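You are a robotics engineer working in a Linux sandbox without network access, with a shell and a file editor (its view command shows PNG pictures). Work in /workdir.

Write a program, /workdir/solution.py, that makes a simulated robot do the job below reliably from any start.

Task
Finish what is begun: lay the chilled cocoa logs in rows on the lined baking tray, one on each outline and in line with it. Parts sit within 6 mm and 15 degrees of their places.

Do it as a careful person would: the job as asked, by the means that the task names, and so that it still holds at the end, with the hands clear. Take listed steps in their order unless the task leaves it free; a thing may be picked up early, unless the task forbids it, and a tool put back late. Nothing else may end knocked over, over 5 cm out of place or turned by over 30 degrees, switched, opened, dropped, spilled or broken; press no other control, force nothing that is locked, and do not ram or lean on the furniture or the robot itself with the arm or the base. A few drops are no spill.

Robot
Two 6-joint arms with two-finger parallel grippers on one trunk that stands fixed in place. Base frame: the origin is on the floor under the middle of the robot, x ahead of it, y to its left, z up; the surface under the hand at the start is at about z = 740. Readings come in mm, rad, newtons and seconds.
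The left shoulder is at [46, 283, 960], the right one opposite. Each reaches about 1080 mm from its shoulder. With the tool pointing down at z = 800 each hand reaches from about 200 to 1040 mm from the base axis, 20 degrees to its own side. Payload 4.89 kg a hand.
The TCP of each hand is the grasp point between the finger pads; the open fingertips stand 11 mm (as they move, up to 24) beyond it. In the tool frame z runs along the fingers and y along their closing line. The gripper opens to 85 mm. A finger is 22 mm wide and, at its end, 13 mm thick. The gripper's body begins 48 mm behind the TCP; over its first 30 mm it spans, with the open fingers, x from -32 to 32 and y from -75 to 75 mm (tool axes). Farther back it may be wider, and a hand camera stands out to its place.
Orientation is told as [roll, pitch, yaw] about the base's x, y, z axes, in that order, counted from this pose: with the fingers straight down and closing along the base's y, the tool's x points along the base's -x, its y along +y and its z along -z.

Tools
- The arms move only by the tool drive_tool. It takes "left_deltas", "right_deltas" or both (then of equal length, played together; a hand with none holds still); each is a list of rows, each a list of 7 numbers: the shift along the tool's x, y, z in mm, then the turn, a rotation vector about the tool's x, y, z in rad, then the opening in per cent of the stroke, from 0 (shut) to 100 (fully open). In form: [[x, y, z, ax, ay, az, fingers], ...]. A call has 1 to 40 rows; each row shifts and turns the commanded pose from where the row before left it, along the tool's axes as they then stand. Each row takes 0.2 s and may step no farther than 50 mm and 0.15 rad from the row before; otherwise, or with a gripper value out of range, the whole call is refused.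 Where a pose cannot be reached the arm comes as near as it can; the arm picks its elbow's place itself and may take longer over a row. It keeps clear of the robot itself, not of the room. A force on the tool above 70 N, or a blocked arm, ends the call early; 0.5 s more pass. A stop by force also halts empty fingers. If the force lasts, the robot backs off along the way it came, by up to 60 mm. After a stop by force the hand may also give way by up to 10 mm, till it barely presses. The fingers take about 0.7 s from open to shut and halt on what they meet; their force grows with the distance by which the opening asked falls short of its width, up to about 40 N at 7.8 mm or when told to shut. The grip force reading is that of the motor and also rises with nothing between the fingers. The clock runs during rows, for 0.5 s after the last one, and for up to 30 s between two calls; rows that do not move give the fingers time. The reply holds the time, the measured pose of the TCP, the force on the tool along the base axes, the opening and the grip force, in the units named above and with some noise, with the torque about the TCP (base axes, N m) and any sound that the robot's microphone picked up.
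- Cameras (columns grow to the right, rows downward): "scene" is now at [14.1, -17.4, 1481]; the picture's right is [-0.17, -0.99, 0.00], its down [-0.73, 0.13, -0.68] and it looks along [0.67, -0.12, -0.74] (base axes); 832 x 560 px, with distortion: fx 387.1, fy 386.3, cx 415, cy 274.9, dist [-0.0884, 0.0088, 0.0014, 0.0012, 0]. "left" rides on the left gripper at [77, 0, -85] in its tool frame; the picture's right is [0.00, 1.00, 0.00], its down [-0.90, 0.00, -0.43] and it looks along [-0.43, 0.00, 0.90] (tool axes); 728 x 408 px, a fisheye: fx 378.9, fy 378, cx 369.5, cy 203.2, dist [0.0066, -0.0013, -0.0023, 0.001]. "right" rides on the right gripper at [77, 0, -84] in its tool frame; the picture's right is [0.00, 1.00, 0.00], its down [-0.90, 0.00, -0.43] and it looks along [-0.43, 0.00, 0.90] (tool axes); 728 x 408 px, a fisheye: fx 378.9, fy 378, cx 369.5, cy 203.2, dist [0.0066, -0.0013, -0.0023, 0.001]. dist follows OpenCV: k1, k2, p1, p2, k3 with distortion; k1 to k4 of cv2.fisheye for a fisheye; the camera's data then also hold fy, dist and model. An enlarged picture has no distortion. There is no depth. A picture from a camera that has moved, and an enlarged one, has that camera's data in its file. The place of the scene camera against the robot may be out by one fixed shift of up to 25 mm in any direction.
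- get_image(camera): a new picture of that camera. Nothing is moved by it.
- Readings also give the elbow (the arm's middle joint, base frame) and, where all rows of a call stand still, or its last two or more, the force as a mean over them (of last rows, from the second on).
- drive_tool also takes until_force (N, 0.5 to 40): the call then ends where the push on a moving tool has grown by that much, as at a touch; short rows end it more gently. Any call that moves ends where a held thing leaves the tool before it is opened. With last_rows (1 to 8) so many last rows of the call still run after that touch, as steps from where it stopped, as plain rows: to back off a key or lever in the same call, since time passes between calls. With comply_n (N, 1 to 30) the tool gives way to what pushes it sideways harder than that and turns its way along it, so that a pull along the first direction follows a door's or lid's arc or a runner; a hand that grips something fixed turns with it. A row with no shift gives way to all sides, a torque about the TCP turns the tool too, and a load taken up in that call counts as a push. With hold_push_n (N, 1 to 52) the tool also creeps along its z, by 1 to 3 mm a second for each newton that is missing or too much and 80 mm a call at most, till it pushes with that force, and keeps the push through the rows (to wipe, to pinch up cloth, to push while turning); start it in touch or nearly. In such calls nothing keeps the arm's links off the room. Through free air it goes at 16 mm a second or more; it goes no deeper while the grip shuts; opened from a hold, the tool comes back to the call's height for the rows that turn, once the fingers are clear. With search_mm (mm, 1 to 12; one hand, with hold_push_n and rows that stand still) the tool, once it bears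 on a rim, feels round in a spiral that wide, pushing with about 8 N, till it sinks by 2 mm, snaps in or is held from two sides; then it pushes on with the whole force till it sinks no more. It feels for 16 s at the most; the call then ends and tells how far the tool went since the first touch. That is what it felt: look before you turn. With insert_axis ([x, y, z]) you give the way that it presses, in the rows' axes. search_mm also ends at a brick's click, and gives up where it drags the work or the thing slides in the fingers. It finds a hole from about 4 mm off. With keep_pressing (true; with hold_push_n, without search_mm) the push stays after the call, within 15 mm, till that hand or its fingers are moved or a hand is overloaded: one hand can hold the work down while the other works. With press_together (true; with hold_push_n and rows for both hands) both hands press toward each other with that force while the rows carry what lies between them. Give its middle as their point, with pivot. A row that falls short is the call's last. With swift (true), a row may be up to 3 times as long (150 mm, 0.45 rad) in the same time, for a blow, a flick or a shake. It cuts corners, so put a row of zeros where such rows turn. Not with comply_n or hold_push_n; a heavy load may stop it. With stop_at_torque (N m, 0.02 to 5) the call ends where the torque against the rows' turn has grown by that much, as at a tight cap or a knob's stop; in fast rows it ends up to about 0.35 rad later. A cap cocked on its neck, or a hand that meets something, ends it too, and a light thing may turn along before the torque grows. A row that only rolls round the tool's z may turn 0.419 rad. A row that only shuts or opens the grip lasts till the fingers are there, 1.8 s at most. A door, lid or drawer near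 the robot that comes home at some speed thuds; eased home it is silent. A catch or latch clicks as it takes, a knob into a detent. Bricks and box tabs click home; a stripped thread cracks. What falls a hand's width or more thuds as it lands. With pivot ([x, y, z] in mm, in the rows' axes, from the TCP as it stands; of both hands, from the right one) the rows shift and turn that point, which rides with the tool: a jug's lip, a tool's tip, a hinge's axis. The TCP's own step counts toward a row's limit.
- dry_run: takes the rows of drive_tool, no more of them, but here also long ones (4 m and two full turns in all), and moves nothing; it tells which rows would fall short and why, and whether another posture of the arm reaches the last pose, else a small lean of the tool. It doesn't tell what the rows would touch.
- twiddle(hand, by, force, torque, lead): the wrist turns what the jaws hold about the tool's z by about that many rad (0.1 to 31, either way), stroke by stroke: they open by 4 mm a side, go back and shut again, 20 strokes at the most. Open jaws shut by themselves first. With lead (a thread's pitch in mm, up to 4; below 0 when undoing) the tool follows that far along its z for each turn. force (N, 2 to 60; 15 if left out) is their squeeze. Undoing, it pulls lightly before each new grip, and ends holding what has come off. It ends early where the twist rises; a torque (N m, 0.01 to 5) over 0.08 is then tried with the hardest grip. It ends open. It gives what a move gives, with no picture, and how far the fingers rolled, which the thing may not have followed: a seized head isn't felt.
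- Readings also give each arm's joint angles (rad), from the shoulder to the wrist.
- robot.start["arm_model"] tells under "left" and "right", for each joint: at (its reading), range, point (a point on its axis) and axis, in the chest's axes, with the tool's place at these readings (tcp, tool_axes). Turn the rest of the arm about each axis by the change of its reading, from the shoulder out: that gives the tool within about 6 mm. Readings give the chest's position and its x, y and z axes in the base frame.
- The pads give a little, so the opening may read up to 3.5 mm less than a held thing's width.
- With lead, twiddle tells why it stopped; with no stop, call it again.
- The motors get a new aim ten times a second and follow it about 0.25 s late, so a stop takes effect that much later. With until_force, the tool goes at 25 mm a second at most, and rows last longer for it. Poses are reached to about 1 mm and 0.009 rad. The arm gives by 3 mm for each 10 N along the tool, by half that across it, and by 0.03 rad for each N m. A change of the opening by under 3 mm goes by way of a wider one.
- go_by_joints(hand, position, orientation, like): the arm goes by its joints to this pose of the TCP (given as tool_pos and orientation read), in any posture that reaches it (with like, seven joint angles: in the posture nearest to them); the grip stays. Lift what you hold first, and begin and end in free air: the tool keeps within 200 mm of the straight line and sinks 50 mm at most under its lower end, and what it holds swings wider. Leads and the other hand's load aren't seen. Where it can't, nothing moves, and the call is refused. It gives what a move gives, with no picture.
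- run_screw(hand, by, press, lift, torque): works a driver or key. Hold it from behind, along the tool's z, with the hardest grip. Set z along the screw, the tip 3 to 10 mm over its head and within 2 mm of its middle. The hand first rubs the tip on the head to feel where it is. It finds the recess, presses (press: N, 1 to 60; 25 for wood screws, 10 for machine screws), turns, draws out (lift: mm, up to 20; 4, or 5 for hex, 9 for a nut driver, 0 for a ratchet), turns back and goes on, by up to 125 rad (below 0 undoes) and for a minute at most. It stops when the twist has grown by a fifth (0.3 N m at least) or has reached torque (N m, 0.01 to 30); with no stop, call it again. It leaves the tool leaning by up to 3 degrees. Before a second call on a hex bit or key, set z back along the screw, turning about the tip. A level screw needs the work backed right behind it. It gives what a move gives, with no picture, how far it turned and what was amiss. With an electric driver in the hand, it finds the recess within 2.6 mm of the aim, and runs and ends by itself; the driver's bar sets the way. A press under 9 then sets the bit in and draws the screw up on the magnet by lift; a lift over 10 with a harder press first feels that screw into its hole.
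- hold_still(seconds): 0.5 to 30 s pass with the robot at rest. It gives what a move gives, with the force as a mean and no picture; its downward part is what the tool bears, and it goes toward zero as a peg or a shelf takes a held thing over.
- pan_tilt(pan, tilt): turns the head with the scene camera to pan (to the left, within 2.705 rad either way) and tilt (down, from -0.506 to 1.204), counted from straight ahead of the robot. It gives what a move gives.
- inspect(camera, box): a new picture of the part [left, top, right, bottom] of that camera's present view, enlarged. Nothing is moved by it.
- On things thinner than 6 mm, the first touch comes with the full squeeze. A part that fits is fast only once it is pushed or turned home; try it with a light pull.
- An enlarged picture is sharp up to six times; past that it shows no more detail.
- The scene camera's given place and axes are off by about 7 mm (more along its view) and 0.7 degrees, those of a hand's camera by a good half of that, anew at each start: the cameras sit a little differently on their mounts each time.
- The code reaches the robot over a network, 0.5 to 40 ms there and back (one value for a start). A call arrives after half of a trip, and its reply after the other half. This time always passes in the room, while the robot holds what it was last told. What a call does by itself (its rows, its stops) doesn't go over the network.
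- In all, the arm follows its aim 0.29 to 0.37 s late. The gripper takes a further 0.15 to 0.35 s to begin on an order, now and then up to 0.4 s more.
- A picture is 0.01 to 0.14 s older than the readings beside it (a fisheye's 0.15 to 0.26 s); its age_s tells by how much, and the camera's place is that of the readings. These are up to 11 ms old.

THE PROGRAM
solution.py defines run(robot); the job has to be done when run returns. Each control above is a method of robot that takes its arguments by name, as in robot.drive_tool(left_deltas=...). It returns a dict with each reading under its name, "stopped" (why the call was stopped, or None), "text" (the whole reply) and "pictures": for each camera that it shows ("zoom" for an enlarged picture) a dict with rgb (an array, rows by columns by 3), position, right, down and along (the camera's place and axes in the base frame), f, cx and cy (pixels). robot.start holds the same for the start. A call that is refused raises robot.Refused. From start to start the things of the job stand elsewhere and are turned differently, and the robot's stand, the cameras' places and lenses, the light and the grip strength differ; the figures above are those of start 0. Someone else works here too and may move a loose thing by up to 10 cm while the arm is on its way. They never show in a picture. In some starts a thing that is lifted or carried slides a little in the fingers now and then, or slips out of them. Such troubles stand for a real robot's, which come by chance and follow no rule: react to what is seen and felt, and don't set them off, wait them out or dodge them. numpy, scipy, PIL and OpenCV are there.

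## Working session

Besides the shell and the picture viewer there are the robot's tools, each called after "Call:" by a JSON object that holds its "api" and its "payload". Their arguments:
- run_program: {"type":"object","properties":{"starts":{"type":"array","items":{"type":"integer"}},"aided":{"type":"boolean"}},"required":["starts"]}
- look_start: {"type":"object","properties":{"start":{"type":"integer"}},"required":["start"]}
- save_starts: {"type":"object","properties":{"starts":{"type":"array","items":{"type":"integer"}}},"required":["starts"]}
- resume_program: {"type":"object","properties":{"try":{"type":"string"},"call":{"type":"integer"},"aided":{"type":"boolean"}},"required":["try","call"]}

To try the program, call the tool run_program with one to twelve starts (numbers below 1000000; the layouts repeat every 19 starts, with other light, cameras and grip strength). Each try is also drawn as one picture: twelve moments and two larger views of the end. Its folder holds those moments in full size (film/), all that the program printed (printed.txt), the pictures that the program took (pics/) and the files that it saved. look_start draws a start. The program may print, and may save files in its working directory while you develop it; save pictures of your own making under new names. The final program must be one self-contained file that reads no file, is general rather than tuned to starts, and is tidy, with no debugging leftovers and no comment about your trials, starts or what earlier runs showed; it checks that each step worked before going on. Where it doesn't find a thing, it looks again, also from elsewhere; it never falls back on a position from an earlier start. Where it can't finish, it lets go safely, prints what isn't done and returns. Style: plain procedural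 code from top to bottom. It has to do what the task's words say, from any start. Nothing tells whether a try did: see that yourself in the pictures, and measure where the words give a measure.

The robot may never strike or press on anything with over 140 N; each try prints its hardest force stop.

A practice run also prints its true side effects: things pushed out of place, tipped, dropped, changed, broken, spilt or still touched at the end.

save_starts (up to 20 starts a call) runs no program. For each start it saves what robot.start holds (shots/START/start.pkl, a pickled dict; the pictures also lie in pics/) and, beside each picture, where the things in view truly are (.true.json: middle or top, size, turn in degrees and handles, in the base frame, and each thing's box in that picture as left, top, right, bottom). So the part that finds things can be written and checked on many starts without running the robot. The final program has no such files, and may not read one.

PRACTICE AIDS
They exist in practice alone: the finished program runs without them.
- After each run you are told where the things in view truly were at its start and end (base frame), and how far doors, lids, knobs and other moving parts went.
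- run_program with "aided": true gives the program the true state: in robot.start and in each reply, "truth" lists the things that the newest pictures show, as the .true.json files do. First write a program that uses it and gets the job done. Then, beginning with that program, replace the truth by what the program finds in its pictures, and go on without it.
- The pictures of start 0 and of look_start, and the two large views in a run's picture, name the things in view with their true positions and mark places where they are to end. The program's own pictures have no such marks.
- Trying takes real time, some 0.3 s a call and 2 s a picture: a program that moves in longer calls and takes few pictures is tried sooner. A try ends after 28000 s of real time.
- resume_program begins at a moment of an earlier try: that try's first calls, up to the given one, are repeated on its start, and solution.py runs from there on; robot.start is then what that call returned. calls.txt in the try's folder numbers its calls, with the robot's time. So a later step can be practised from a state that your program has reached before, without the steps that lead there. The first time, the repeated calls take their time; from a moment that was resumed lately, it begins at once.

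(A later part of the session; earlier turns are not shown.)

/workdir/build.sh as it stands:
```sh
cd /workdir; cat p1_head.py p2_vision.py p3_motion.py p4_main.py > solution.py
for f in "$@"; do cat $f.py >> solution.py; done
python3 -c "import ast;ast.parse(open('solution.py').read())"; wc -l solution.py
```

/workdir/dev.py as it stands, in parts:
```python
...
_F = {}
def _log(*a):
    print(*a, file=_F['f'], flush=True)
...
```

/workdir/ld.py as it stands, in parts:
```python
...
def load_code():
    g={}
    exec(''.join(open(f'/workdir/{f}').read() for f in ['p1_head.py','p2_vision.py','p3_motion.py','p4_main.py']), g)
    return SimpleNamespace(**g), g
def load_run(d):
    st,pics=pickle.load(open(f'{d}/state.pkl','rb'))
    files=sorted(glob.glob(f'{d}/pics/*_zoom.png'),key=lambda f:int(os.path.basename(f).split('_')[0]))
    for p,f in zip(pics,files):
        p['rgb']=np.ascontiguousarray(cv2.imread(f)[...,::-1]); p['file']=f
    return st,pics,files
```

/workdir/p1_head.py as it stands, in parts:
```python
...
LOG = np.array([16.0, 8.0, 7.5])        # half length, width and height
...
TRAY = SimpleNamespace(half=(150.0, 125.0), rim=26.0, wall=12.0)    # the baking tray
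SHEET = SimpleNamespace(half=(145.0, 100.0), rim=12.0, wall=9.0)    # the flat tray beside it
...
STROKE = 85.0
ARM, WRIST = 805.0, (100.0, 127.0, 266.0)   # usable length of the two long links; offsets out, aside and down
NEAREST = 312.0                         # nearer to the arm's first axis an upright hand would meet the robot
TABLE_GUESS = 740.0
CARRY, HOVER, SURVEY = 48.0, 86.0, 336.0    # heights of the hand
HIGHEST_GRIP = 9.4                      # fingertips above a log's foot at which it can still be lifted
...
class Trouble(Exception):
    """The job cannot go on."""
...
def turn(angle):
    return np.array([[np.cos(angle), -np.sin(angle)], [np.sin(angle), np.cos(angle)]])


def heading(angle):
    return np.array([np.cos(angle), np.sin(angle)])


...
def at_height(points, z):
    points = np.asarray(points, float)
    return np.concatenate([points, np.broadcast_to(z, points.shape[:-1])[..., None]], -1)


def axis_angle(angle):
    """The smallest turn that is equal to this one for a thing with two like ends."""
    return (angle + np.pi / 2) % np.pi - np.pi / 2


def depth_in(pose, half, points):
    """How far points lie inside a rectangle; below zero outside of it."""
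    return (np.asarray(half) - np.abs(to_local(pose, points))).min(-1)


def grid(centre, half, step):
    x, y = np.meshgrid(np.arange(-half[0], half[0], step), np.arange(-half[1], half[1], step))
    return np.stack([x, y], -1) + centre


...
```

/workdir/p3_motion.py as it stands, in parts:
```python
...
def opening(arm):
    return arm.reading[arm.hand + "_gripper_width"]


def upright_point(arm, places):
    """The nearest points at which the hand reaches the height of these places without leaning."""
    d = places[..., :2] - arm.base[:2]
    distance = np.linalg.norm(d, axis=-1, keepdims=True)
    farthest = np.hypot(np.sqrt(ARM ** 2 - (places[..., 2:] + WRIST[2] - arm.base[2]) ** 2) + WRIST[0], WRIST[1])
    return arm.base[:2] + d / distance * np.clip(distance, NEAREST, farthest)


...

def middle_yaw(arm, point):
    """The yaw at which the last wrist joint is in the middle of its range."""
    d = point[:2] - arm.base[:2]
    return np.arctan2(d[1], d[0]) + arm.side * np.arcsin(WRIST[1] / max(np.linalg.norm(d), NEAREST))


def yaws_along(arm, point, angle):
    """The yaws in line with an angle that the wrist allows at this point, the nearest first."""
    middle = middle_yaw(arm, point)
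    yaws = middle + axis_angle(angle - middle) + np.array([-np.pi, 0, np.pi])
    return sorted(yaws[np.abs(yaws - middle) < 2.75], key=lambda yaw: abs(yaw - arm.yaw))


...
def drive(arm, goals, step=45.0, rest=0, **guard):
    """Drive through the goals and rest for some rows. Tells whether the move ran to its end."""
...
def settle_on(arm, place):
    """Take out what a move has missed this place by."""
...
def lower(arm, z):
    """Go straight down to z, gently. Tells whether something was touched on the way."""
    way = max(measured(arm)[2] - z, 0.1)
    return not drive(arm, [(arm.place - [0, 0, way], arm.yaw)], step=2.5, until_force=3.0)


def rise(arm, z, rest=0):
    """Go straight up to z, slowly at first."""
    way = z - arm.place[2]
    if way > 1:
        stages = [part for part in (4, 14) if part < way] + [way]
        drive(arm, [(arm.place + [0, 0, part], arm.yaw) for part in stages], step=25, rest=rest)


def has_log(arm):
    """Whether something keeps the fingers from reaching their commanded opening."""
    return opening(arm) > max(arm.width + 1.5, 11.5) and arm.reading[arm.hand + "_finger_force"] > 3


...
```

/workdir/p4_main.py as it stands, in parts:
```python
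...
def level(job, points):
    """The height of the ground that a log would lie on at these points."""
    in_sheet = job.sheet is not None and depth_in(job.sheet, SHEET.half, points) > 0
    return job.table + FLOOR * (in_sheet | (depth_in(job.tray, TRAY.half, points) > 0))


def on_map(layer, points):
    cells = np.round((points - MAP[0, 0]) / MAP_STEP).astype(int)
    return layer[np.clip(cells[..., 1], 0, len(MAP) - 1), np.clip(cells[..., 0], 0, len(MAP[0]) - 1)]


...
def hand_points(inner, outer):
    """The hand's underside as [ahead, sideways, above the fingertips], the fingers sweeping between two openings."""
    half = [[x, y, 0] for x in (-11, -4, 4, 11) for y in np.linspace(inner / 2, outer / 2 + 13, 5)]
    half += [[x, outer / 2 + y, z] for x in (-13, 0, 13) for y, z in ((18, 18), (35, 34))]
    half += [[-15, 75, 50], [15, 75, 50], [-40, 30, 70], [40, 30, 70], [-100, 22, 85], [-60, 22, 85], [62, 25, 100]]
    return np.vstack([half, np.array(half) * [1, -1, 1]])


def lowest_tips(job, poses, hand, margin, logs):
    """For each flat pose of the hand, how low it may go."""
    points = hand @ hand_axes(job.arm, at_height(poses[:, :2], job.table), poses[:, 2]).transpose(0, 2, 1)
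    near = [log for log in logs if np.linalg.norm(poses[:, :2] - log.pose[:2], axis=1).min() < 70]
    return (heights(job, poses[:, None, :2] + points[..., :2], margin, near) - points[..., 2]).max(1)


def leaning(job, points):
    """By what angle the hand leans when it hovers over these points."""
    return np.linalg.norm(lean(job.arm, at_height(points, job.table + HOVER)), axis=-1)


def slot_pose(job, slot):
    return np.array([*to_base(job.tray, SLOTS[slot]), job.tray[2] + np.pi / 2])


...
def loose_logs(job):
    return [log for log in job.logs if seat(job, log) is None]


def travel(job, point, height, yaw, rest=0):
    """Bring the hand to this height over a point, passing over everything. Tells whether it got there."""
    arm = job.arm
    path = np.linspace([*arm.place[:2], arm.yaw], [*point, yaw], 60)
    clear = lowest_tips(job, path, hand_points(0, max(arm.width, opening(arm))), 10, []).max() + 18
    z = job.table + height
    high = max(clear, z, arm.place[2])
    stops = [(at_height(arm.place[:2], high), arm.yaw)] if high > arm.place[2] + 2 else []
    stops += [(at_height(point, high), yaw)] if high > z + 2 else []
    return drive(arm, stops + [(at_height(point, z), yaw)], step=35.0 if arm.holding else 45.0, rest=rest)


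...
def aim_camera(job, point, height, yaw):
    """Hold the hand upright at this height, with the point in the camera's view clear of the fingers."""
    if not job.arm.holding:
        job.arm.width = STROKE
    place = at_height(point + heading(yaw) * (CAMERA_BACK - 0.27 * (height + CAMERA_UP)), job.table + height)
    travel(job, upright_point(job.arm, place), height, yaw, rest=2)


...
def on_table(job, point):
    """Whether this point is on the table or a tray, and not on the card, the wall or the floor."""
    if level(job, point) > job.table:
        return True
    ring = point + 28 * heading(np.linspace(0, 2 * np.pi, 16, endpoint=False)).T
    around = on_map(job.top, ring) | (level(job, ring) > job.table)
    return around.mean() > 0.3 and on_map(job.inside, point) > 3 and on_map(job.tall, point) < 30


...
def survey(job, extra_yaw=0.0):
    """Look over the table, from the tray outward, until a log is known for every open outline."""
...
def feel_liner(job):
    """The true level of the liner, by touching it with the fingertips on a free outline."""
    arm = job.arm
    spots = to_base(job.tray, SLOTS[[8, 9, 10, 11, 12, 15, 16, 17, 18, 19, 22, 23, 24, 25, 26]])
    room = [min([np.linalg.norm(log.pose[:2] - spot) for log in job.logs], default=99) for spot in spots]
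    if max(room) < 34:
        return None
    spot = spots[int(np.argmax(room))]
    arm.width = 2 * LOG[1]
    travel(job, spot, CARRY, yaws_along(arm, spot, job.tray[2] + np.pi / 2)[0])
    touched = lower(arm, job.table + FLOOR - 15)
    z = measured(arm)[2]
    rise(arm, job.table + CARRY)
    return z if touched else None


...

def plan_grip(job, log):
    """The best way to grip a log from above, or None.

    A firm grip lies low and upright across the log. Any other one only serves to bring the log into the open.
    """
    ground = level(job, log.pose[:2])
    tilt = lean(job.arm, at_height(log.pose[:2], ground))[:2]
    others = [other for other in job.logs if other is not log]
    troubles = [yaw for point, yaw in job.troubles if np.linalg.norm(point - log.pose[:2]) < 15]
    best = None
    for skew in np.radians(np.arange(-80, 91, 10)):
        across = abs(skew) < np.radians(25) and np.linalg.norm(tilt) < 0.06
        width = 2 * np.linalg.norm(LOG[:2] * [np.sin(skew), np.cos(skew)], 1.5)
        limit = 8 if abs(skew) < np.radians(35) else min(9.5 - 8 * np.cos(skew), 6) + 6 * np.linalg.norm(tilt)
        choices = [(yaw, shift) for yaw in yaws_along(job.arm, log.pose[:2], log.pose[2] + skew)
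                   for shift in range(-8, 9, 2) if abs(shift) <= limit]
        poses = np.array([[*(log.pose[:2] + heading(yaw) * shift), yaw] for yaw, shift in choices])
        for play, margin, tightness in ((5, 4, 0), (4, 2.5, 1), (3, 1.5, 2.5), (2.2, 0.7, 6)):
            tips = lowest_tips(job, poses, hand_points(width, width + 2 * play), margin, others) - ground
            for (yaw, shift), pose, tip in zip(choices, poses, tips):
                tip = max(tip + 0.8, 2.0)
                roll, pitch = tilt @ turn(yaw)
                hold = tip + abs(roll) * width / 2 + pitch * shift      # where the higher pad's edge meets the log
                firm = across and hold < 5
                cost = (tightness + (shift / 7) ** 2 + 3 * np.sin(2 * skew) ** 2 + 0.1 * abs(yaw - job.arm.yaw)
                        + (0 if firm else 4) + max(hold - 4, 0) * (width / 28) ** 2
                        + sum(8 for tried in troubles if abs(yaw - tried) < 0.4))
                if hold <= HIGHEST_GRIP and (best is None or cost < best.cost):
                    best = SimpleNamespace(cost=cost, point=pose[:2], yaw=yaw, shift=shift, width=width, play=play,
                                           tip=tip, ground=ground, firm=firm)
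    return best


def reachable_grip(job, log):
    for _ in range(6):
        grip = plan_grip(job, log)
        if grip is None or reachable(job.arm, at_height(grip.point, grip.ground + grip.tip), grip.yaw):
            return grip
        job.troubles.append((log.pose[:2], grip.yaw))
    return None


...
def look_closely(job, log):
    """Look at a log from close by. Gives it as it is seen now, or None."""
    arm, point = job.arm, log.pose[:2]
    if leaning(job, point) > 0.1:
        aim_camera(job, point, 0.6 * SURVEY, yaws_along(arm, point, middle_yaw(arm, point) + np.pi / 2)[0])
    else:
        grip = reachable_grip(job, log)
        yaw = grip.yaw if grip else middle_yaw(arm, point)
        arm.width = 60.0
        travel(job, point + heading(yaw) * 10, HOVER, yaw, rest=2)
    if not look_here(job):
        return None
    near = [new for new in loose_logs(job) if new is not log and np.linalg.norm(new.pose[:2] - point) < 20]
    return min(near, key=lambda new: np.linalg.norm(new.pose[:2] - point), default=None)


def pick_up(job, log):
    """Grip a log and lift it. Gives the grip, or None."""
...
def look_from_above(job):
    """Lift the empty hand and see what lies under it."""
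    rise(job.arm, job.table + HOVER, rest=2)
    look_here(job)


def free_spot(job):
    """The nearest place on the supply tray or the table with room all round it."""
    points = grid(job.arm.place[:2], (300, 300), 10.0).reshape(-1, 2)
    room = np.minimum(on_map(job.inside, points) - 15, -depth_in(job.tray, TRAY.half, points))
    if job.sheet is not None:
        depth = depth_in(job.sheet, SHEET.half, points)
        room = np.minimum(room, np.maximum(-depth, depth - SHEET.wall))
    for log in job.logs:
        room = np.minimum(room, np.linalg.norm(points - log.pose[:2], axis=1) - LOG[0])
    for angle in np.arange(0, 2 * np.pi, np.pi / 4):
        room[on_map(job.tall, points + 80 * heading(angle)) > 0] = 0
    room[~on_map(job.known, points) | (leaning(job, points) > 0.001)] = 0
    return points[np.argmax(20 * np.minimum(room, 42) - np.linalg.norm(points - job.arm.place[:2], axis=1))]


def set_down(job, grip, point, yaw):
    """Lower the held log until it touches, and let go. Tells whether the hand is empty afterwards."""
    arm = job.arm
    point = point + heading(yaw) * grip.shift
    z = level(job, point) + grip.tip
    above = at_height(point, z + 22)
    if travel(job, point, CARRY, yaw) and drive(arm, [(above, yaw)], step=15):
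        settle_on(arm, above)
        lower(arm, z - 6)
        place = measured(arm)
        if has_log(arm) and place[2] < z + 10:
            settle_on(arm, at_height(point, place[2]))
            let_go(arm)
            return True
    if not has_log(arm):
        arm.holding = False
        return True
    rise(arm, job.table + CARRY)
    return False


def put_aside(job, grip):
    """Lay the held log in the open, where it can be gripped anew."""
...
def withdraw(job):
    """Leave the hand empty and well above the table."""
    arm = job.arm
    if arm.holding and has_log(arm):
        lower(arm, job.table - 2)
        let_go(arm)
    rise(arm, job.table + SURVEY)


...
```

View /tmp/a.png

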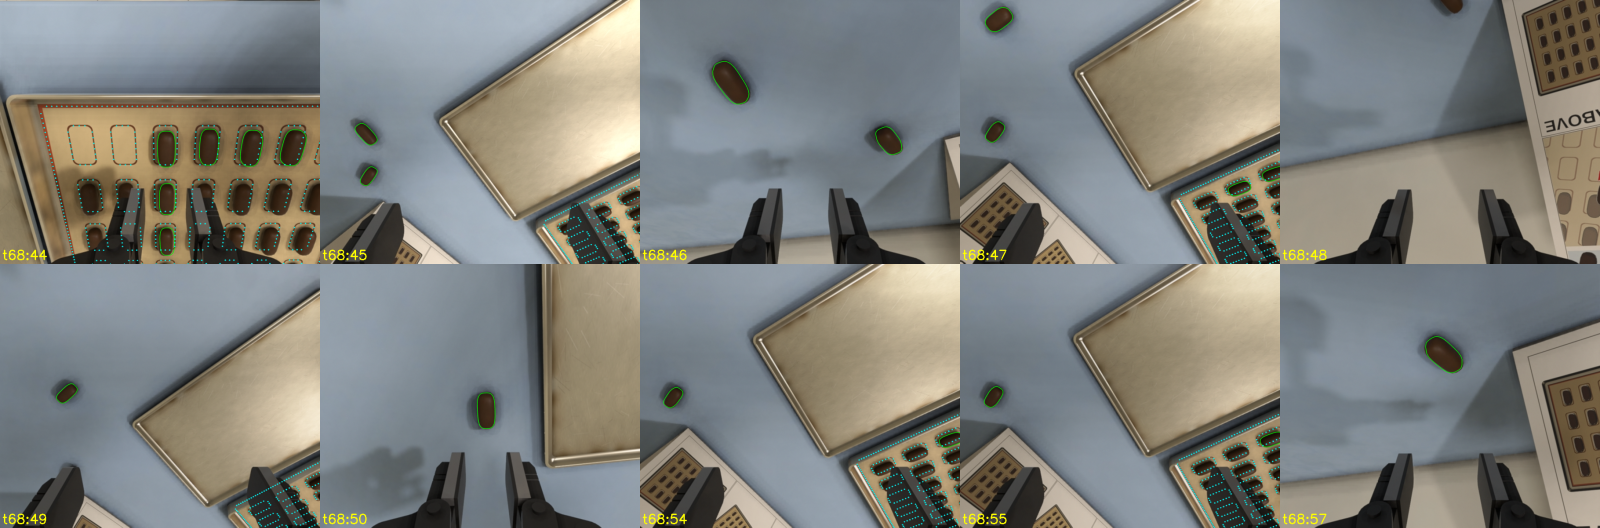

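View /workdir/runs/013_start68/film.png

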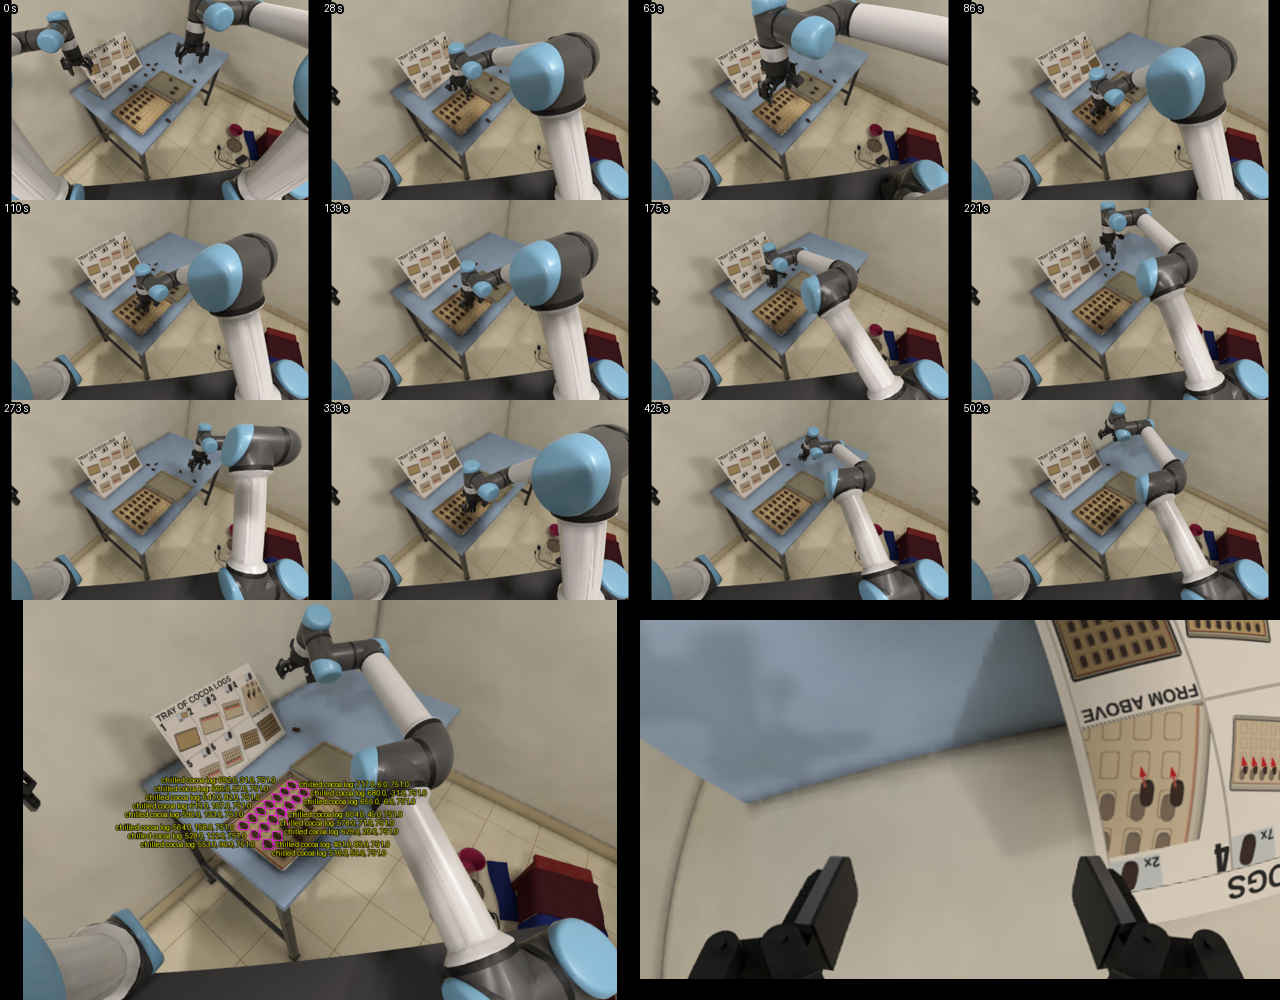

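```bash
cd /workdir; mkdir -p bak && cp p?_*.py bak/ && python3 - <<'E'
s=open('p1_head.py').read()
s=s.replace("(100.0, 127.0, 266.0)","(100.0, 134.0, 266.0)")
s=s.replace("TABLE_GUESS = 740.0\n","MAX_LEAN = 0.72\nTABLE_GUESS = 740.0\n")
s=s.replace('''def heading(angle):
    return np.array([np.cos(angle), np.sin(angle)])
''','''def heading(angle):
    return np.stack([np.cos(angle), np.sin(angle)], -1)
''')
open('p1_head.py','w').write(s)

s=open('p3_motion.py').read()
old=s[s.index("def upright_point("):s.index("def middle_yaw(")]
new='''def within_reach(arm, places, slack=0.0):
    """The nearest places on the same level that an upright hand reaches, or misses by the slack at most."""
    d = places[..., :2] - arm.base[:2]
    distance = np.linalg.norm(d, axis=-1, keepdims=True)
    farthest = np.hypot(np.sqrt(ARM ** 2 - (places[..., 2:] + WRIST[2] - arm.base[2]) ** 2) + WRIST[0], WRIST[1])
    return at_height(arm.base[:2] + d / distance * np.clip(distance, NEAREST - slack, farthest + slack), places[..., 2])


def hand_axes(arm, places, yaws):
    """The hand's directions ahead, sideways and up as the columns of matrices, with the least lean that reaches.

    Where it can, the hand leans about its closing line, since that keeps both fingertips on one level.
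    """
    d = places[..., None, :] - arm.base
    radial = np.arctan2(d[..., 1], d[..., 0]) + np.pi * (np.linalg.norm(d[..., :2], axis=-1) < 0.7 * ARM)
    aside = axis_angle(np.asarray(yaws)[..., None] - radial)
    aside = np.sign(aside) * np.minimum(np.abs(aside), 0.8 * (np.pi / 2 - np.abs(aside)))
    steps = np.arange(0, MAX_LEAN + 0.3, 0.005)     # past the greatest lean it swings toward the radial
    angle = np.minimum(steps, MAX_LEAN)
    toward = heading(radial + aside * np.minimum((MAX_LEAN + 0.3 - steps) / 0.3, 1))
    up = at_height(-toward * np.sin(angle)[:, None], np.cos(angle))
    wrist = d + WRIST[2] * up
    distance = np.linalg.norm(wrist[..., :2], axis=-1)
    pitch = np.arctan2(-(up * wrist)[..., :2].sum(-1) / distance, up[..., 2])
    span = np.hypot(np.sqrt(np.abs(distance ** 2 - WRIST[1] ** 2)) - WRIST[0] * np.cos(pitch),
                    wrist[..., 2] - WRIST[0] * np.sin(pitch))
    least = np.maximum(np.maximum(span - ARM, NEAREST - distance), 0).argmin(-1)
    lean = np.take_along_axis(toward * angle[:, None], least[..., None, None], -2)[..., 0, :] @ turn(np.pi / 2)
    return (Rotation.from_rotvec(at_height(lean, 0)) * Rotation.from_rotvec(np.multiply.outer(yaws, [0, 0, 1]))).as_matrix()


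'''
s=s.replace(old,new)
open('p3_motion.py','w').write(s)

s=open('p4_main.py').read()
old=s[s.index("def leaning("):s.index("def slot_pose(")]
new='''def overreach(job, points):
    """By how much these points are too near or too far for an upright hand to hover over them."""
    places = at_height(points, job.table + HOVER)
    return np.linalg.norm(within_reach(job.arm, places) - places, axis=-1)


'''
s=s.replace(old,new)
s=s.replace("axis=1).min() < 70]","axis=1).min() < 160]")
s=s.replace("28 * heading(np.linspace(0, 2 * np.pi, 16, endpoint=False)).T","28 * heading(np.linspace(0, 2 * np.pi, 16, endpoint=False))")
s=s.replace("""10, []).max() + 18
    z = job.table + height
    high = max(clear, z, arm.place[2])
    stops = [(at_height(arm.place[:2], high), arm.yaw)] if high > arm.place[2] + 2 else []
    stops += [(at_height(point, high), yaw)] if high > z + 2 else []
""","""10, job.logs).max() + 18
    z = job.table + height
    high = max(clear, z, arm.place[2])
    stops = [(within_reach(arm, at_height(arm.place[:2], high), 150), arm.yaw)] if high > arm.place[2] + 2 else []
    stops += [(within_reach(arm, at_height(point, high), 150), yaw)] if high > z + 2 else []
""")
s=s.replace("travel(job, upright_point(job.arm, place), height, yaw, rest=2)","travel(job, within_reach(job.arm, place)[:2], height, yaw, rest=2)")
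s=s.replace("if leaning(job, point) > 0.1:","if overreach(job, point) > 25:")
s=s.replace("(leaning(job, points) > 0.001)","(overreach(job, points) > 0.1)")
old=s[s.index("def plan_grip("):s.index("def reachable_grip(")]
new='''def plan_grip(job, log):
    """The best way to grip a log from above, or None.

    A firm grip lies low and upright across the log. Any other one only serves to bring the log into the open.
    """
    ground = level(job, log.pose[:2])
    others = [other for other in job.logs if other is not log]
    troubles = [yaw for point, yaw in job.troubles if np.linalg.norm(point - log.pose[:2]) < 15]
    best = None
    for skew in np.radians(np.arange(-80, 91, 10)):
        lengthwise = abs(skew) > np.radians(45)
        width = 2 * np.linalg.norm(LOG[:2] * [np.sin(skew), np.cos(skew)], 1.5)
        limit = 8 if abs(skew) < np.radians(35) else min(9.5 - 8 * np.cos(skew), 6)
        for yaw in yaws_along(job.arm, log.pose[:2], log.pose[2] + skew):
            pitch, roll, _ = hand_axes(job.arm, at_height(log.pose[:2], ground), yaw)[2]
            shifts = [shift for shift in range(-8, 9, 2) if abs(shift - 6 * pitch) <= limit]
            poses = np.array([[*(log.pose[:2] + heading(yaw) * shift), yaw] for shift in shifts])
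            awkward = ((1.5 + 6 * np.sin(2 * skew) ** 2 if lengthwise else 3 * np.sin(2 * skew) ** 2) + 3 * pitch ** 2
                       + 0.1 * abs(yaw - job.arm.yaw) + sum(8 for tried in troubles if abs(yaw - tried) < 0.4))
            for play, margin, tightness in ((5, 4, 0), (4, 2.5, 1), (3, 1.5, 2.5), (2.2, 0.7, 6)):
                if best is not None and awkward + tightness > best.cost:
                    break
                tips = lowest_tips(job, poses, hand_points(width, width + 2 * play), margin, others) - ground
                for shift, pose, tip in zip(shifts, poses, np.maximum(tips + 0.8, 2.0)):
                    hold = tip + abs(roll) * width / 2 - pitch * shift      # where the higher pad's edge meets the log
                    firm = abs(skew) < np.radians(25) and np.hypot(pitch, roll) < 0.06 and hold < 5
                    cost = (awkward + tightness + ((shift - 10 * pitch) / 7) ** 2 + (0 if firm else 4)
                            + max(hold - 4, 0) * (width / 28) ** 2)
                    if hold <= HIGHEST_GRIP and (best is None or cost < best.cost):
                        best = SimpleNamespace(cost=cost, point=pose[:2], yaw=yaw, shift=shift, width=width, play=play,
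                                               tip=tip, ground=ground, firm=firm)
    return best


'''
s=s.replace(old,new)
s=s.replace("""                rise(arm, job.table + CARRY)
                arm.holding = has_log(arm)
""","""                rise(arm, job.table + CARRY if grip.firm else arm.place[2] + 20)
                arm.holding = has_log(arm)
""")
s=s.replace("""    if travel(job, point, CARRY, yaw) and drive(arm, [(above, yaw)], step=15):
        settle_on(arm, above)
        lower(arm, z - 6)""","""    if travel(job, point, above[2] - job.table, yaw):
        settle_on(arm, above)
        lower(arm, z - 6)""")
s=s.replace("""    rise(arm, job.table + SURVEY)
""","""    rise(arm, job.table + HOVER)
    drive(arm, [(within_reach(arm, at_height(arm.place[:2], job.table + SURVEY)), arm.yaw)])
""")
open('p4_main.py','w').write(s)
E
grep -n "upright_point\|leaning(\|lean(\|heading(np" p?_*.py
cat > t10.py <<'E'
import sys,time; sys.path.insert(0,'/workdir')
from ld import *
S,g=load_code()
np.set_printoptions(precision=2,suppress=True)
st,pics,files=load_run('/workdir/runs/013_start68'); job=SimpleNamespace(**st)
job.arm=SimpleNamespace(base=np.array([60,-420,960.]),side=-1,yaw=0.0)
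job.tall=job.tall.astype(float)*0; job.inside=job.inside.astype(float); job.sheet=None; job.tray=np.array([0,900,0.])
for r in (167,215,280,930,980,1030,1060):
  for a in (0,20,40,50,60,70,90,-45):
    l=SimpleNamespace(pose=np.array([*(job.arm.base[:2]+r*S.heading(0.25)),0.25+np.radians(a)])); job.logs=[l]; job.troubles=[]
    t=time.time(); gr=S.plan_grip(job,l); t=time.time()-t
    if gr is None: print(r,a,None); continue
    A=S.hand_axes(job.arm,S.at_height(gr.point,gr.ground+gr.tip),gr.yaw)
    print(r,a,f'skew {np.degrees(S.axis_angle(gr.yaw-l.pose[2])):.0f} yaw {gr.yaw:.2f} cost {gr.cost:.1f} shift {gr.shift} tip {gr.tip:.1f} lean {np.degrees(np.arccos(A[2,2])):.0f} pitch/roll',A[2,:2],f'{t:.2f}s')
E
python3 t10.py
```

```text
p4_main.py:145:    ring = point + 28 * heading(np.linspace(0, 2 * np.pi, 16, endpoint=False))
167 0 skew -0 yaw 0.25 cost 4.9 shift -6 tip 7.1 lean 35 pitch/roll [-0.57 -0.  ] 0.06s
167 20 skew 0 yaw 0.60 cost 5.0 shift -6 tip 7.3 lean 36 pitch/roll [-0.59  0.  ] 0.06s
167 40 skew 0 yaw 0.95 cost 5.3 shift -8 tip 8.8 lean 40 pitch/roll [-0.64  0.04] 0.05s
167 50 skew -10 yaw 0.95 cost 5.7 shift -8 tip 8.8 lean 40 pitch/roll [-0.64  0.04] 0.05s
167 60 skew -20 yaw 0.95 cost 6.6 shift -8 tip 8.9 lean 40 pitch/roll [-0.64  0.04] 0.05s
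167 70 skew 90 yaw -0.10 cost 6.5 shift -6 tip 7.3 lean 36 pitch/roll [-0.59 -0.  ] 0.05s
167 90 skew 90 yaw 0.25 cost 6.4 shift -6 tip 7.1 lean 35 pitch/roll [-0.57 -0.  ] 0.07s
167 -45 skew 10 yaw -0.36 cost 5.5 shift -6 tip 7.7 lean 39 pitch/roll [-0.62 -0.  ] 0.06s
215 0 skew 0 yaw 0.25 cost 4.4 shift -4 tip 5.0 lean 22 pitch/roll [-0.38  0.  ] 0.07s
215 20 skew 0 yaw 0.60 cost 4.5 shift -4 tip 5.2 lean 23 pitch/roll [-0.4 -0. ] 0.07s
215 40 skew 0 yaw 0.95 cost 4.7 shift -6 tip 6.1 lean 27 pitch/roll [-0.45  0.01] 0.06s
215 50 skew -10 yaw 0.95 cost 5.1 shift -6 tip 6.1 lean 27 pitch/roll [-0.45  0.01] 0.06s
215 60 skew -20 yaw 0.95 cost 6.0 shift -6 tip 6.1 lean 27 pitch/roll [-0.45  0.01] 0.07s
215 70 skew 90 yaw -0.10 cost 6.0 shift -4 tip 5.2 lean 23 pitch/roll [-0.4 -0. ] 0.07s
215 90 skew -90 yaw 0.25 cost 5.9 shift -4 tip 5.0 lean 22 pitch/roll [-0.38  0.  ] 0.07s
215 -45 skew 10 yaw -0.36 cost 4.9 shift -4 tip 5.5 lean 25 pitch/roll [-0.43  0.  ] 0.08s
280 0 skew -0 yaw 0.25 cost 4.1 shift -2 tip 2.2 lean 7 pitch/roll [-0.13 -0.  ] 0.07s
280 20 skew 0 yaw 0.60 cost 4.1 shift -2 tip 2.3 lean 8 pitch/roll [-0.14 -0.  ] 0.07s
280 40 skew 0 yaw 0.95 cost 4.2 shift -2 tip 2.6 lean 9 pitch/roll [-0.16  0.  ] 0.06s
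280 50 skew -0 yaw 1.12 cost 4.2 shift -2 tip 3.5 lean 8 pitch/roll [-0.14  0.05] 0.06s
280 60 skew 0 yaw 1.30 cost 4.3 shift -2 tip 4.1 lean 8 pitch/roll [-0.11  0.08] 0.06s
280 70 skew 0 yaw 1.47 cost 4.5 shift 0 tip 4.2 lean 7 pitch/roll [-0.07  0.1 ] 0.06s
280 90 skew 0 yaw -1.32 cost 4.5 shift 0 tip 4.0 lean 7 pitch/roll [ 0.   -0.12] 0.06s
280 -45 skew 0 yaw -0.54 cost 4.1 shift -2 tip 3.1 lean 9 pitch/roll [-0.15 -0.03] 0.05s
930 0 skew 0 yaw 0.25 cost 4.0 shift 0 tip 2.0 lean 4 pitch/roll [ 0.06 -0.  ] 0.05s
930 20 skew 0 yaw 0.60 cost 4.1 shift 0 tip 2.0 lean 4 pitch/roll [ 0.07 -0.  ] 0.04s
930 40 skew -0 yaw 0.95 cost 4.1 shift 0 tip 2.0 lean 5 pitch/roll [ 0.08 -0.  ] 0.05s
930 50 skew 0 yaw 1.12 cost 4.1 shift 0 tip 2.2 lean 4 pitch/roll [ 0.07 -0.02] 0.05s
930 60 skew 0 yaw 1.30 cost 4.1 shift 0 tip 2.5 lean 4 pitch/roll [ 0.06 -0.04] 0.05s
930 70 skew 0 yaw 1.47 cost 4.2 shift 0 tip 2.6 lean 4 pitch/roll [ 0.04 -0.05] 0.05s
930 90 skew 0 yaw -1.32 cost 4.1 shift 0 tip 2.5 lean 4 pitch/roll [-0.    0.06] 0.05s
930 -45 skew 0 yaw -0.54 cost 4.1 shift 0 tip 2.0 lean 5 pitch/roll [0.08 0.01] 0.05s
980 0 skew 0 yaw 0.25 cost 4.2 shift 2 tip 3.7 lean 15 pitch/roll [0.27 0.  ] 0.06s
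980 20 skew 0 yaw 0.60 cost 4.3 shift 2 tip 3.9 lean 17 pitch/roll [0.29 0.  ] 0.05s
980 40 skew 0 yaw 0.95 cost 4.5 shift 4 tip 4.8 lean 21 pitch/roll [0.37 0.  ] 0.05s
980 50 skew -10 yaw 0.95 cost 4.8 shift 4 tip 4.8 lean 21 pitch/roll [0.37 0.  ] 0.05s
980 60 skew -20 yaw 0.95 cost 5.7 shift 4 tip 4.8 lean 21 pitch/roll [0.37 0.  ] 0.06s
980 70 skew -90 yaw -0.10 cost 5.8 shift 2 tip 3.9 lean 17 pitch/roll [0.29 0.  ] 0.05s
980 90 skew 90 yaw 0.25 cost 5.7 shift 2 tip 3.7 lean 15 pitch/roll [0.27 0.  ] 0.05s
980 -45 skew 0 yaw -0.54 cost 4.7 shift 6 tip 6.0 lean 21 pitch/roll [0.35 0.05] 0.06s
1030 0 skew 0 yaw 0.25 cost 4.8 shift 6 tip 6.5 lean 31 pitch/roll [0.51 0.  ] 0.06s
1030 20 skew 0 yaw 0.60 cost 4.9 shift 6 tip 6.9 lean 34 pitch/roll [0.55 0.  ] 0.05s
1030 40 skew -10 yaw 0.77 cost 5.5 shift 6 tip 7.6 lean 38 pitch/roll [0.61 0.  ] 0.06s
1030 50 skew -10 yaw 0.95 cost 6.3 shift 8 tip 10.2 lean 41 pitch/roll [ 0.65 -0.08] 0.06s
1030 60 skew 90 yaw -0.27 cost 6.6 shift 8 tip 7.8 lean 39 pitch/roll [ 0.62 -0.  ] 0.06s
1030 70 skew 90 yaw -0.10 cost 6.3 shift 6 tip 6.9 lean 34 pitch/roll [0.55 0.  ] 0.05s
1030 90 skew 90 yaw 0.25 cost 6.3 shift 6 tip 6.5 lean 31 pitch/roll [0.51 0.  ] 0.05s
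1030 -45 skew 10 yaw -0.36 cost 5.6 shift 8 tip 8.8 lean 41 pitch/roll [0.66 0.02] 0.07s
1060 0 skew 0 yaw 0.25 cost 5.3 shift 8 tip 8.1 lean 41 pitch/roll [ 0.66 -0.  ] 0.06s
1060 20 skew -10 yaw 0.42 cost 6.6 shift 8 tip 11.0 lean 41 pitch/roll [ 0.65 -0.11] 0.06s
1060 40 skew -40 yaw 0.25 cost 8.3 shift 6 tip 8.1 lean 41 pitch/roll [ 0.66 -0.  ] 0.07s
1060 50 skew -40 yaw 0.42 cost 11.8 shift 6 tip 11.4 lean 41 pitch/roll [ 0.65 -0.11] 0.08s
1060 60 skew -60 yaw 0.25 cost 11.3 shift 8 tip 8.1 lean 41 pitch/roll [ 0.66 -0.  ] 0.08s
1060 70 skew -70 yaw 0.25 cost 9.3 shift 8 tip 8.1 lean 41 pitch/roll [ 0.66 -0.  ] 0.07s
1060 90 skew 90 yaw 0.25 cost 6.8 shift 8 tip 8.1 lean 41 pitch/roll [0.66 0.  ] 0.07s
1060 -45 skew 40 yaw 0.16 cost 9.9 shift 6 tip 9.8 lean 41 pitch/roll [0.66 0.06] 0.07s
```

```bash
cd /workdir; cat > rig.py <<'E'

def fill_tray(job):
    survey(job)
    arm = job.arm
    rng = np.random.default_rng(int(abs(job.mount[0]) * 1e4))
    pts = grid(np.array([600., -300.]), (600, 600), 8.0).reshape(-1, 2)
    r = np.linalg.norm(pts - arm.base[:2], axis=1)
    ok = (((r > 965) & (r < 1040)) | ((r > 170) & (r < 240))) & (on_map(job.inside, pts) > np.where(r < 300, 30, 70)) & on_map(job.known, pts)
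    ok &= (depth_in(job.tray, TRAY.half, pts) < -50) & (depth_in(job.sheet, SHEET.half, pts) < -45)
    for a in np.arange(0, 6.28, 0.5): ok &= on_map(job.tall, pts + 100 * heading(a)) == 0
    n = 0
    while arm.reading['t'] < 900:
        far = [l for l in loose_logs(job) if overreach(job, l.pose[:2]) > 45 and sum(np.linalg.norm(p - l.pose[:2]) < 15 for p in job.failures) < 3]
        if far:
            log = far[0]; seen = look_closely(job, log)
            if not seen:
                job.failures.append(log.pose[:2]); continue
            d = seen.pose[:2] - arm.base[:2]; ang = np.degrees(axis_angle(seen.pose[2] - np.arctan2(d[1], d[0])))
            grip = pick_up(job, seen)
            tag = f'RIG r {np.linalg.norm(d):.0f} ang {ang:.0f} skew {np.degrees(axis_angle(grip.yaw - seen.pose[2])) if grip else 999:.0f} {_F["grip"]} w {opening(arm):.1f}'
            if grip is None:
                _log(tag, 'PICKFAIL'); job.failures.append(log.pose[:2]); continue
            put_aside(job, grip); lost = overreach(job, arm.place[:2]) > 3 or arm.place[2] > job.table + 17
            look_from_above(job)
            _log(tag, 'LOST' if lost else 'ok')
            continue
        free = ok.copy()
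        for l in job.logs: free &= np.linalg.norm(pts - l.pose[:2], axis=1) > 55
        cand = [l for l in loose_logs(job) if overreach(job, l.pose[:2]) < 1 and not any(np.linalg.norm(p - l.pose[:2]) < 15 for p in job.failures)]
        if not free.any() or not cand: break
        log = min(cand, key=lambda l: np.linalg.norm(l.pose[:2] - arm.place[:2]))
        seen = look_closely(job, log); grip = seen and pick_up(job, seen)
        if not grip:
            job.failures.append(log.pose[:2]); continue
        p = pts[free][rng.integers(free.sum())]; yaw = middle_yaw(arm, p) + rng.uniform(-1.57, 1.57)
        set_down(job, grip, p, yaw) or put_aside(job, grip)
        rise(arm, job.table + HOVER)
        job.logs.append(SimpleNamespace(pose=np.array([*arm.place[:2], 0.]), sharp=False))
        job.troubles = []
    raise Trouble('rig over')
_open = open_slots
E
python3 - <<'E'
s=open('/workdir/rig.py').read()
s=s.replace("    raise Trouble('rig over')\n_open = open_slots\n","")
open('/workdir/rig.py','w').write(s)
E
sh build.sh dev rig
```

```text
1268 solution.py
```

Call:
{"api": "run_program", "payload": {"starts": [68,66,58,105]}}

```text
start 68: the program ran to its end; ended at 930 s after 635 calls; force stops 0; side effects: none; picture: runs/014_start68/film.png
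truly, at the start (base frame, mm): chilled cocoa log middle [564.0, 158.0, 751.0], turned -45.0 degrees; chilled cocoa log middle [590.0, 133.0, 751.0], turned -45.0 degrees; chilled cocoa log middle [615.0, 107.0, 751.0], turned -45.0 degrees; chilled cocoa log middle [641.0, 82.0, 751.0], turned -45.0 degrees; chilled cocoa log middle [666.0, 57.0, 751.0], turned -45.0 degrees; chilled cocoa log middle [692.0, 31.0, 751.0], turned -45.0 degrees; chilled cocoa log middle [717.0, 6.0, 751.0], turned -45.0 degrees; chilled cocoa log middle [528.0, 122.0, 751.0], turned -45.0 degrees; chilled cocoa log middle [553.0, 96.0, 751.0], turned -45.0 degrees; chilled cocoa log middle [578.0, 71.0, 751.0], turned -45.0 degrees; chilled cocoa log middle [604.0, 45.0, 751.0], turned -45.0 degrees; chilled cocoa log middle [629.0, 20.0, 751.0], turned -45.0 degrees; chilled cocoa log middle [655.0, -6.0, 751.0], turned -45.0 degrees; chilled cocoa log middle [680.0, -31.0, 751.0], turned -45.0 degrees; chilled cocoa log middle [491.0, 85.0, 751.0], turned -45.0 degrees; chilled cocoa log middle [516.0, 59.0, 751.0], turned -45.0 degrees
truly, at the end (base frame, mm): chilled cocoa log middle [564.0, 158.0, 751.0], turned -45.0 degrees; chilled cocoa log middle [590.0, 133.0, 751.0], turned -45.0 degrees; chilled cocoa log middle [615.0, 107.0, 751.0], turned -45.0 degrees; chilled cocoa log middle [641.0, 82.0, 751.0], turned -45.0 degrees; chilled cocoa log middle [666.0, 57.0, 751.0], turned -45.0 degrees; chilled cocoa log middle [692.0, 31.0, 751.0], turned -45.0 degrees; chilled cocoa log middle [717.0, 6.0, 751.0], turned -45.0 degrees; chilled cocoa log middle [528.0, 122.0, 751.0], turned -45.0 degrees; chilled cocoa log middle [553.0, 96.0, 751.0], turned -45.0 degrees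; chilled cocoa log middle [578.0, 71.0, 751.0], turned -45.0 degrees; chilled cocoa log middle [604.0, 45.0, 751.0], turned -45.0 degrees; chilled cocoa log middle [629.0, 20.0, 751.0], turned -45.0 degrees; chilled cocoa log middle [655.0, -6.0, 751.0], turned -45.0 degrees; chilled cocoa log middle [680.0, -31.0, 751.0], turned -45.0 degrees; chilled cocoa log middle [491.0, 85.0, 751.0], turned -45.0 degrees; chilled cocoa log middle [516.0, 59.0, 751.0], turned -45.0 degrees
Done: every outline has its log.

start 66: the program ran to its end; ended at 911 s after 592 calls; force stops 0; side effects: none; picture: runs/014_start66/film.png
truly, at the start (base frame, mm): chilled cocoa log middle [564.0, 229.0, 751.0], turned -45.0 degrees; chilled cocoa log middle [590.0, 204.0, 751.0], turned -45.0 degrees; chilled cocoa log middle [615.0, 178.0, 751.0], turned -45.0 degrees; chilled cocoa log middle [641.0, 153.0, 751.0], turned -45.0 degrees; chilled cocoa log middle [666.0, 127.0, 751.0], turned -45.0 degrees; chilled cocoa log middle [692.0, 102.0, 751.0], turned -45.0 degrees; chilled cocoa log middle [717.0, 76.0, 751.0], turned -45.0 degrees; chilled cocoa log middle [528.0, 192.0, 751.0], turned -45.0 degrees; chilled cocoa log middle [553.0, 167.0, 751.0], turned -45.0 degrees; chilled cocoa log middle [578.0, 141.0, 751.0], turned -45.0 degrees; chilled cocoa log middle [604.0, 116.0, 751.0], turned -45.0 degrees; chilled cocoa log middle [629.0, 91.0, 751.0], turned -45.0 degrees; chilled cocoa log middle [655.0, 65.0, 751.0], turned -45.0 degrees; chilled cocoa log middle [680.0, 40.0, 751.0], turned -45.0 degrees; chilled cocoa log middle [491.0, 156.0, 751.0], turned -45.0 degrees; chilled cocoa log middle [516.0, 130.0, 751.0], turned -45.0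 degrees
truly, at the end (base frame, mm): chilled cocoa log middle [564.0, 229.0, 751.0], turned -45.0 degrees; chilled cocoa log middle [590.0, 204.0, 751.0], turned -45.0 degrees; chilled cocoa log middle [615.0, 178.0, 751.0], turned -45.0 degrees; chilled cocoa log middle [641.0, 153.0, 751.0], turned -45.0 degrees; chilled cocoa log middle [666.0, 127.0, 751.0], turned -45.0 degrees; chilled cocoa log middle [692.0, 102.0, 751.0], turned -45.0 degrees; chilled cocoa log middle [717.0, 76.0, 751.0], turned -45.0 degrees; chilled cocoa log middle [528.0, 192.0, 751.0], turned -45.0 degrees; chilled cocoa log middle [553.0, 167.0, 751.0], turned -45.0 degrees; chilled cocoa log middle [578.0, 141.0, 751.0], turned -45.0 degrees; chilled cocoa log middle [604.0, 116.0, 751.0], turned -45.0 degrees; chilled cocoa log middle [629.0, 91.0, 751.0], turned -45.0 degrees; chilled cocoa log middle [655.0, 65.0, 751.0], turned -45.0 degrees; chilled cocoa log middle [680.0, 40.0, 751.0], turned -45.0 degrees; chilled cocoa log middle [491.0, 156.0, 751.0], turned -45.0 degrees; chilled cocoa log middle [516.0, 130.0, 751.0], turned -45.0 degrees
Done: every outline has its log.

start 58: the program ran to its end; ended at 910 s after 605 calls; force stops 0; side effects: none; picture: runs/014_start58/film.png
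truly, at the start (base frame, mm): chilled cocoa log middle [600.0, 123.0, 751.0], turned -45.0 degrees; chilled cocoa log middle [625.0, 98.0, 751.0], turned -45.0 degrees; chilled cocoa log middle [651.0, 72.0, 751.0], turned -45.0 degrees; chilled cocoa log middle [676.0, 47.0, 751.0], turned -45.0 degrees; chilled cocoa log middle [701.0, 21.0, 751.0], turned -45.0 degrees; chilled cocoa log middle [727.0, -4.0, 751.0], turned -45.0 degrees; chilled cocoa log middle [752.0, -30.0, 751.0], turned -45.0 degrees; chilled cocoa log middle [563.0, 86.0, 751.0], turned -45.0 degrees; chilled cocoa log middle [588.0, 61.0, 751.0], turned -45.0 degrees; chilled cocoa log middle [614.0, 35.0, 751.0], turned -45.0 degrees; chilled cocoa log middle [639.0, 10.0, 751.0], turned -45.0 degrees; chilled cocoa log middle [665.0, -16.0, 751.0], turned -45.0 degrees; chilled cocoa log middle [690.0, -41.0, 751.0], turned -45.0 degrees; chilled cocoa log middle [716.0, -66.0, 751.0], turned -45.0 degrees; chilled cocoa log middle [526.0, 49.0, 751.0], turned -45.0 degrees; chilled cocoa log middle [552.0, 24.0, 751.0], turned -45.0 degrees
truly, at the end (base frame, mm): chilled cocoa log middle [600.0, 123.0, 751.0], turned -45.0 degrees; chilled cocoa log middle [625.0, 98.0, 751.0], turned -45.0 degrees; chilled cocoa log middle [651.0, 72.0, 751.0], turned -45.0 degrees; chilled cocoa log middle [676.0, 47.0, 751.0], turned -45.0 degrees; chilled cocoa log middle [701.0, 21.0, 751.0], turned -45.0 degrees; chilled cocoa log middle [727.0, -4.0, 751.0], turned -45.0 degrees; chilled cocoa log middle [752.0, -30.0, 751.0], turned -45.0 degrees; chilled cocoa log middle [563.0, 86.0, 751.0], turned -45.0 degrees; chilled cocoa log middle [588.0, 61.0, 751.0], turned -45.0 degrees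; chilled cocoa log middle [614.0, 35.0, 751.0], turned -45.0 degrees; chilled cocoa log middle [639.0, 10.0, 751.0], turned -45.0 degrees; chilled cocoa log middle [665.0, -16.0, 751.0], turned -45.0 degrees; chilled cocoa log middle [690.0, -41.0, 751.0], turned -45.0 degrees; chilled cocoa log middle [716.0, -66.0, 751.0], turned -45.0 degrees; chilled cocoa log middle [526.0, 49.0, 751.0], turned -45.0 degrees; chilled cocoa log middle [552.0, 24.0, 751.0], turned -45.0 degrees
Done: every outline has its log.

start 105: the program ran to its end; ended at 921 s after 639 calls; force stops 0; side effects: none; picture: runs/014_start105/film.png
truly, at the start (base frame, mm): chilled cocoa log middle [461.0, 163.0, 751.0], turned -90.0 degrees; chilled cocoa log middle [461.0, 127.0, 751.0], turned -90.0 degrees; chilled cocoa log middle [461.0, 91.0, 751.0], turned -90.0 degrees; chilled cocoa log middle [461.0, 55.0, 751.0], turned -90.0 degrees; chilled cocoa log middle [461.0, 19.0, 751.0], turned -90.0 degrees; chilled cocoa log middle [461.0, -17.0, 751.0], turned -90.0 degrees; chilled cocoa log middle [461.0, -53.0, 751.0], turned -90.0 degrees; chilled cocoa log middle [409.0, 163.0, 751.0], turned -90.0 degrees; chilled cocoa log middle [409.0, 127.0, 751.0], turned -90.0 degrees; chilled cocoa log middle [409.0, 91.0, 751.0], turned -90.0 degrees; chilled cocoa log middle [409.0, 55.0, 751.0], turned -90.0 degrees; chilled cocoa log middle [409.0, 19.0, 751.0], turned -90.0 degrees; chilled cocoa log middle [409.0, -17.0, 751.0], turned -90.0 degrees; chilled cocoa log middle [409.0, -53.0, 751.0], turned -90.0 degrees; chilled cocoa log middle [357.0, 163.0, 751.0], turned -90.0 degrees; chilled cocoa log middle [357.0, 127.0, 751.0], turned -90.0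 degrees
truly, at the end (base frame, mm): chilled cocoa log middle [461.0, 163.0, 751.0], turned -90.0 degrees; chilled cocoa log middle [461.0, 127.0, 751.0], turned -90.0 degrees; chilled cocoa log middle [461.0, 91.0, 751.0], turned -90.0 degrees; chilled cocoa log middle [461.0, 55.0, 751.0], turned -90.0 degrees; chilled cocoa log middle [461.0, 19.0, 751.0], turned -90.0 degrees; chilled cocoa log middle [461.0, -17.0, 751.0], turned -90.0 degrees; chilled cocoa log middle [461.0, -53.0, 751.0], turned -90.0 degrees; chilled cocoa log middle [409.0, 163.0, 751.0], turned -90.0 degrees; chilled cocoa log middle [409.0, 127.0, 751.0], turned -90.0 degrees; chilled cocoa log middle [409.0, 91.0, 751.0], turned -90.0 degrees; chilled cocoa log middle [409.0, 55.0, 751.0], turned -90.0 degrees; chilled cocoa log middle [409.0, 19.0, 751.0], turned -90.0 degrees; chilled cocoa log middle [409.0, -17.0, 751.0], turned -90.0 degrees; chilled cocoa log middle [409.0, -53.0, 751.0], turned -90.0 degrees; chilled cocoa log middle [357.0, 163.0, 751.0], turned -90.0 degrees; chilled cocoa log middle [357.0, 127.0, 751.0], turned -90.0 degrees
Done: every outline has its log.
```

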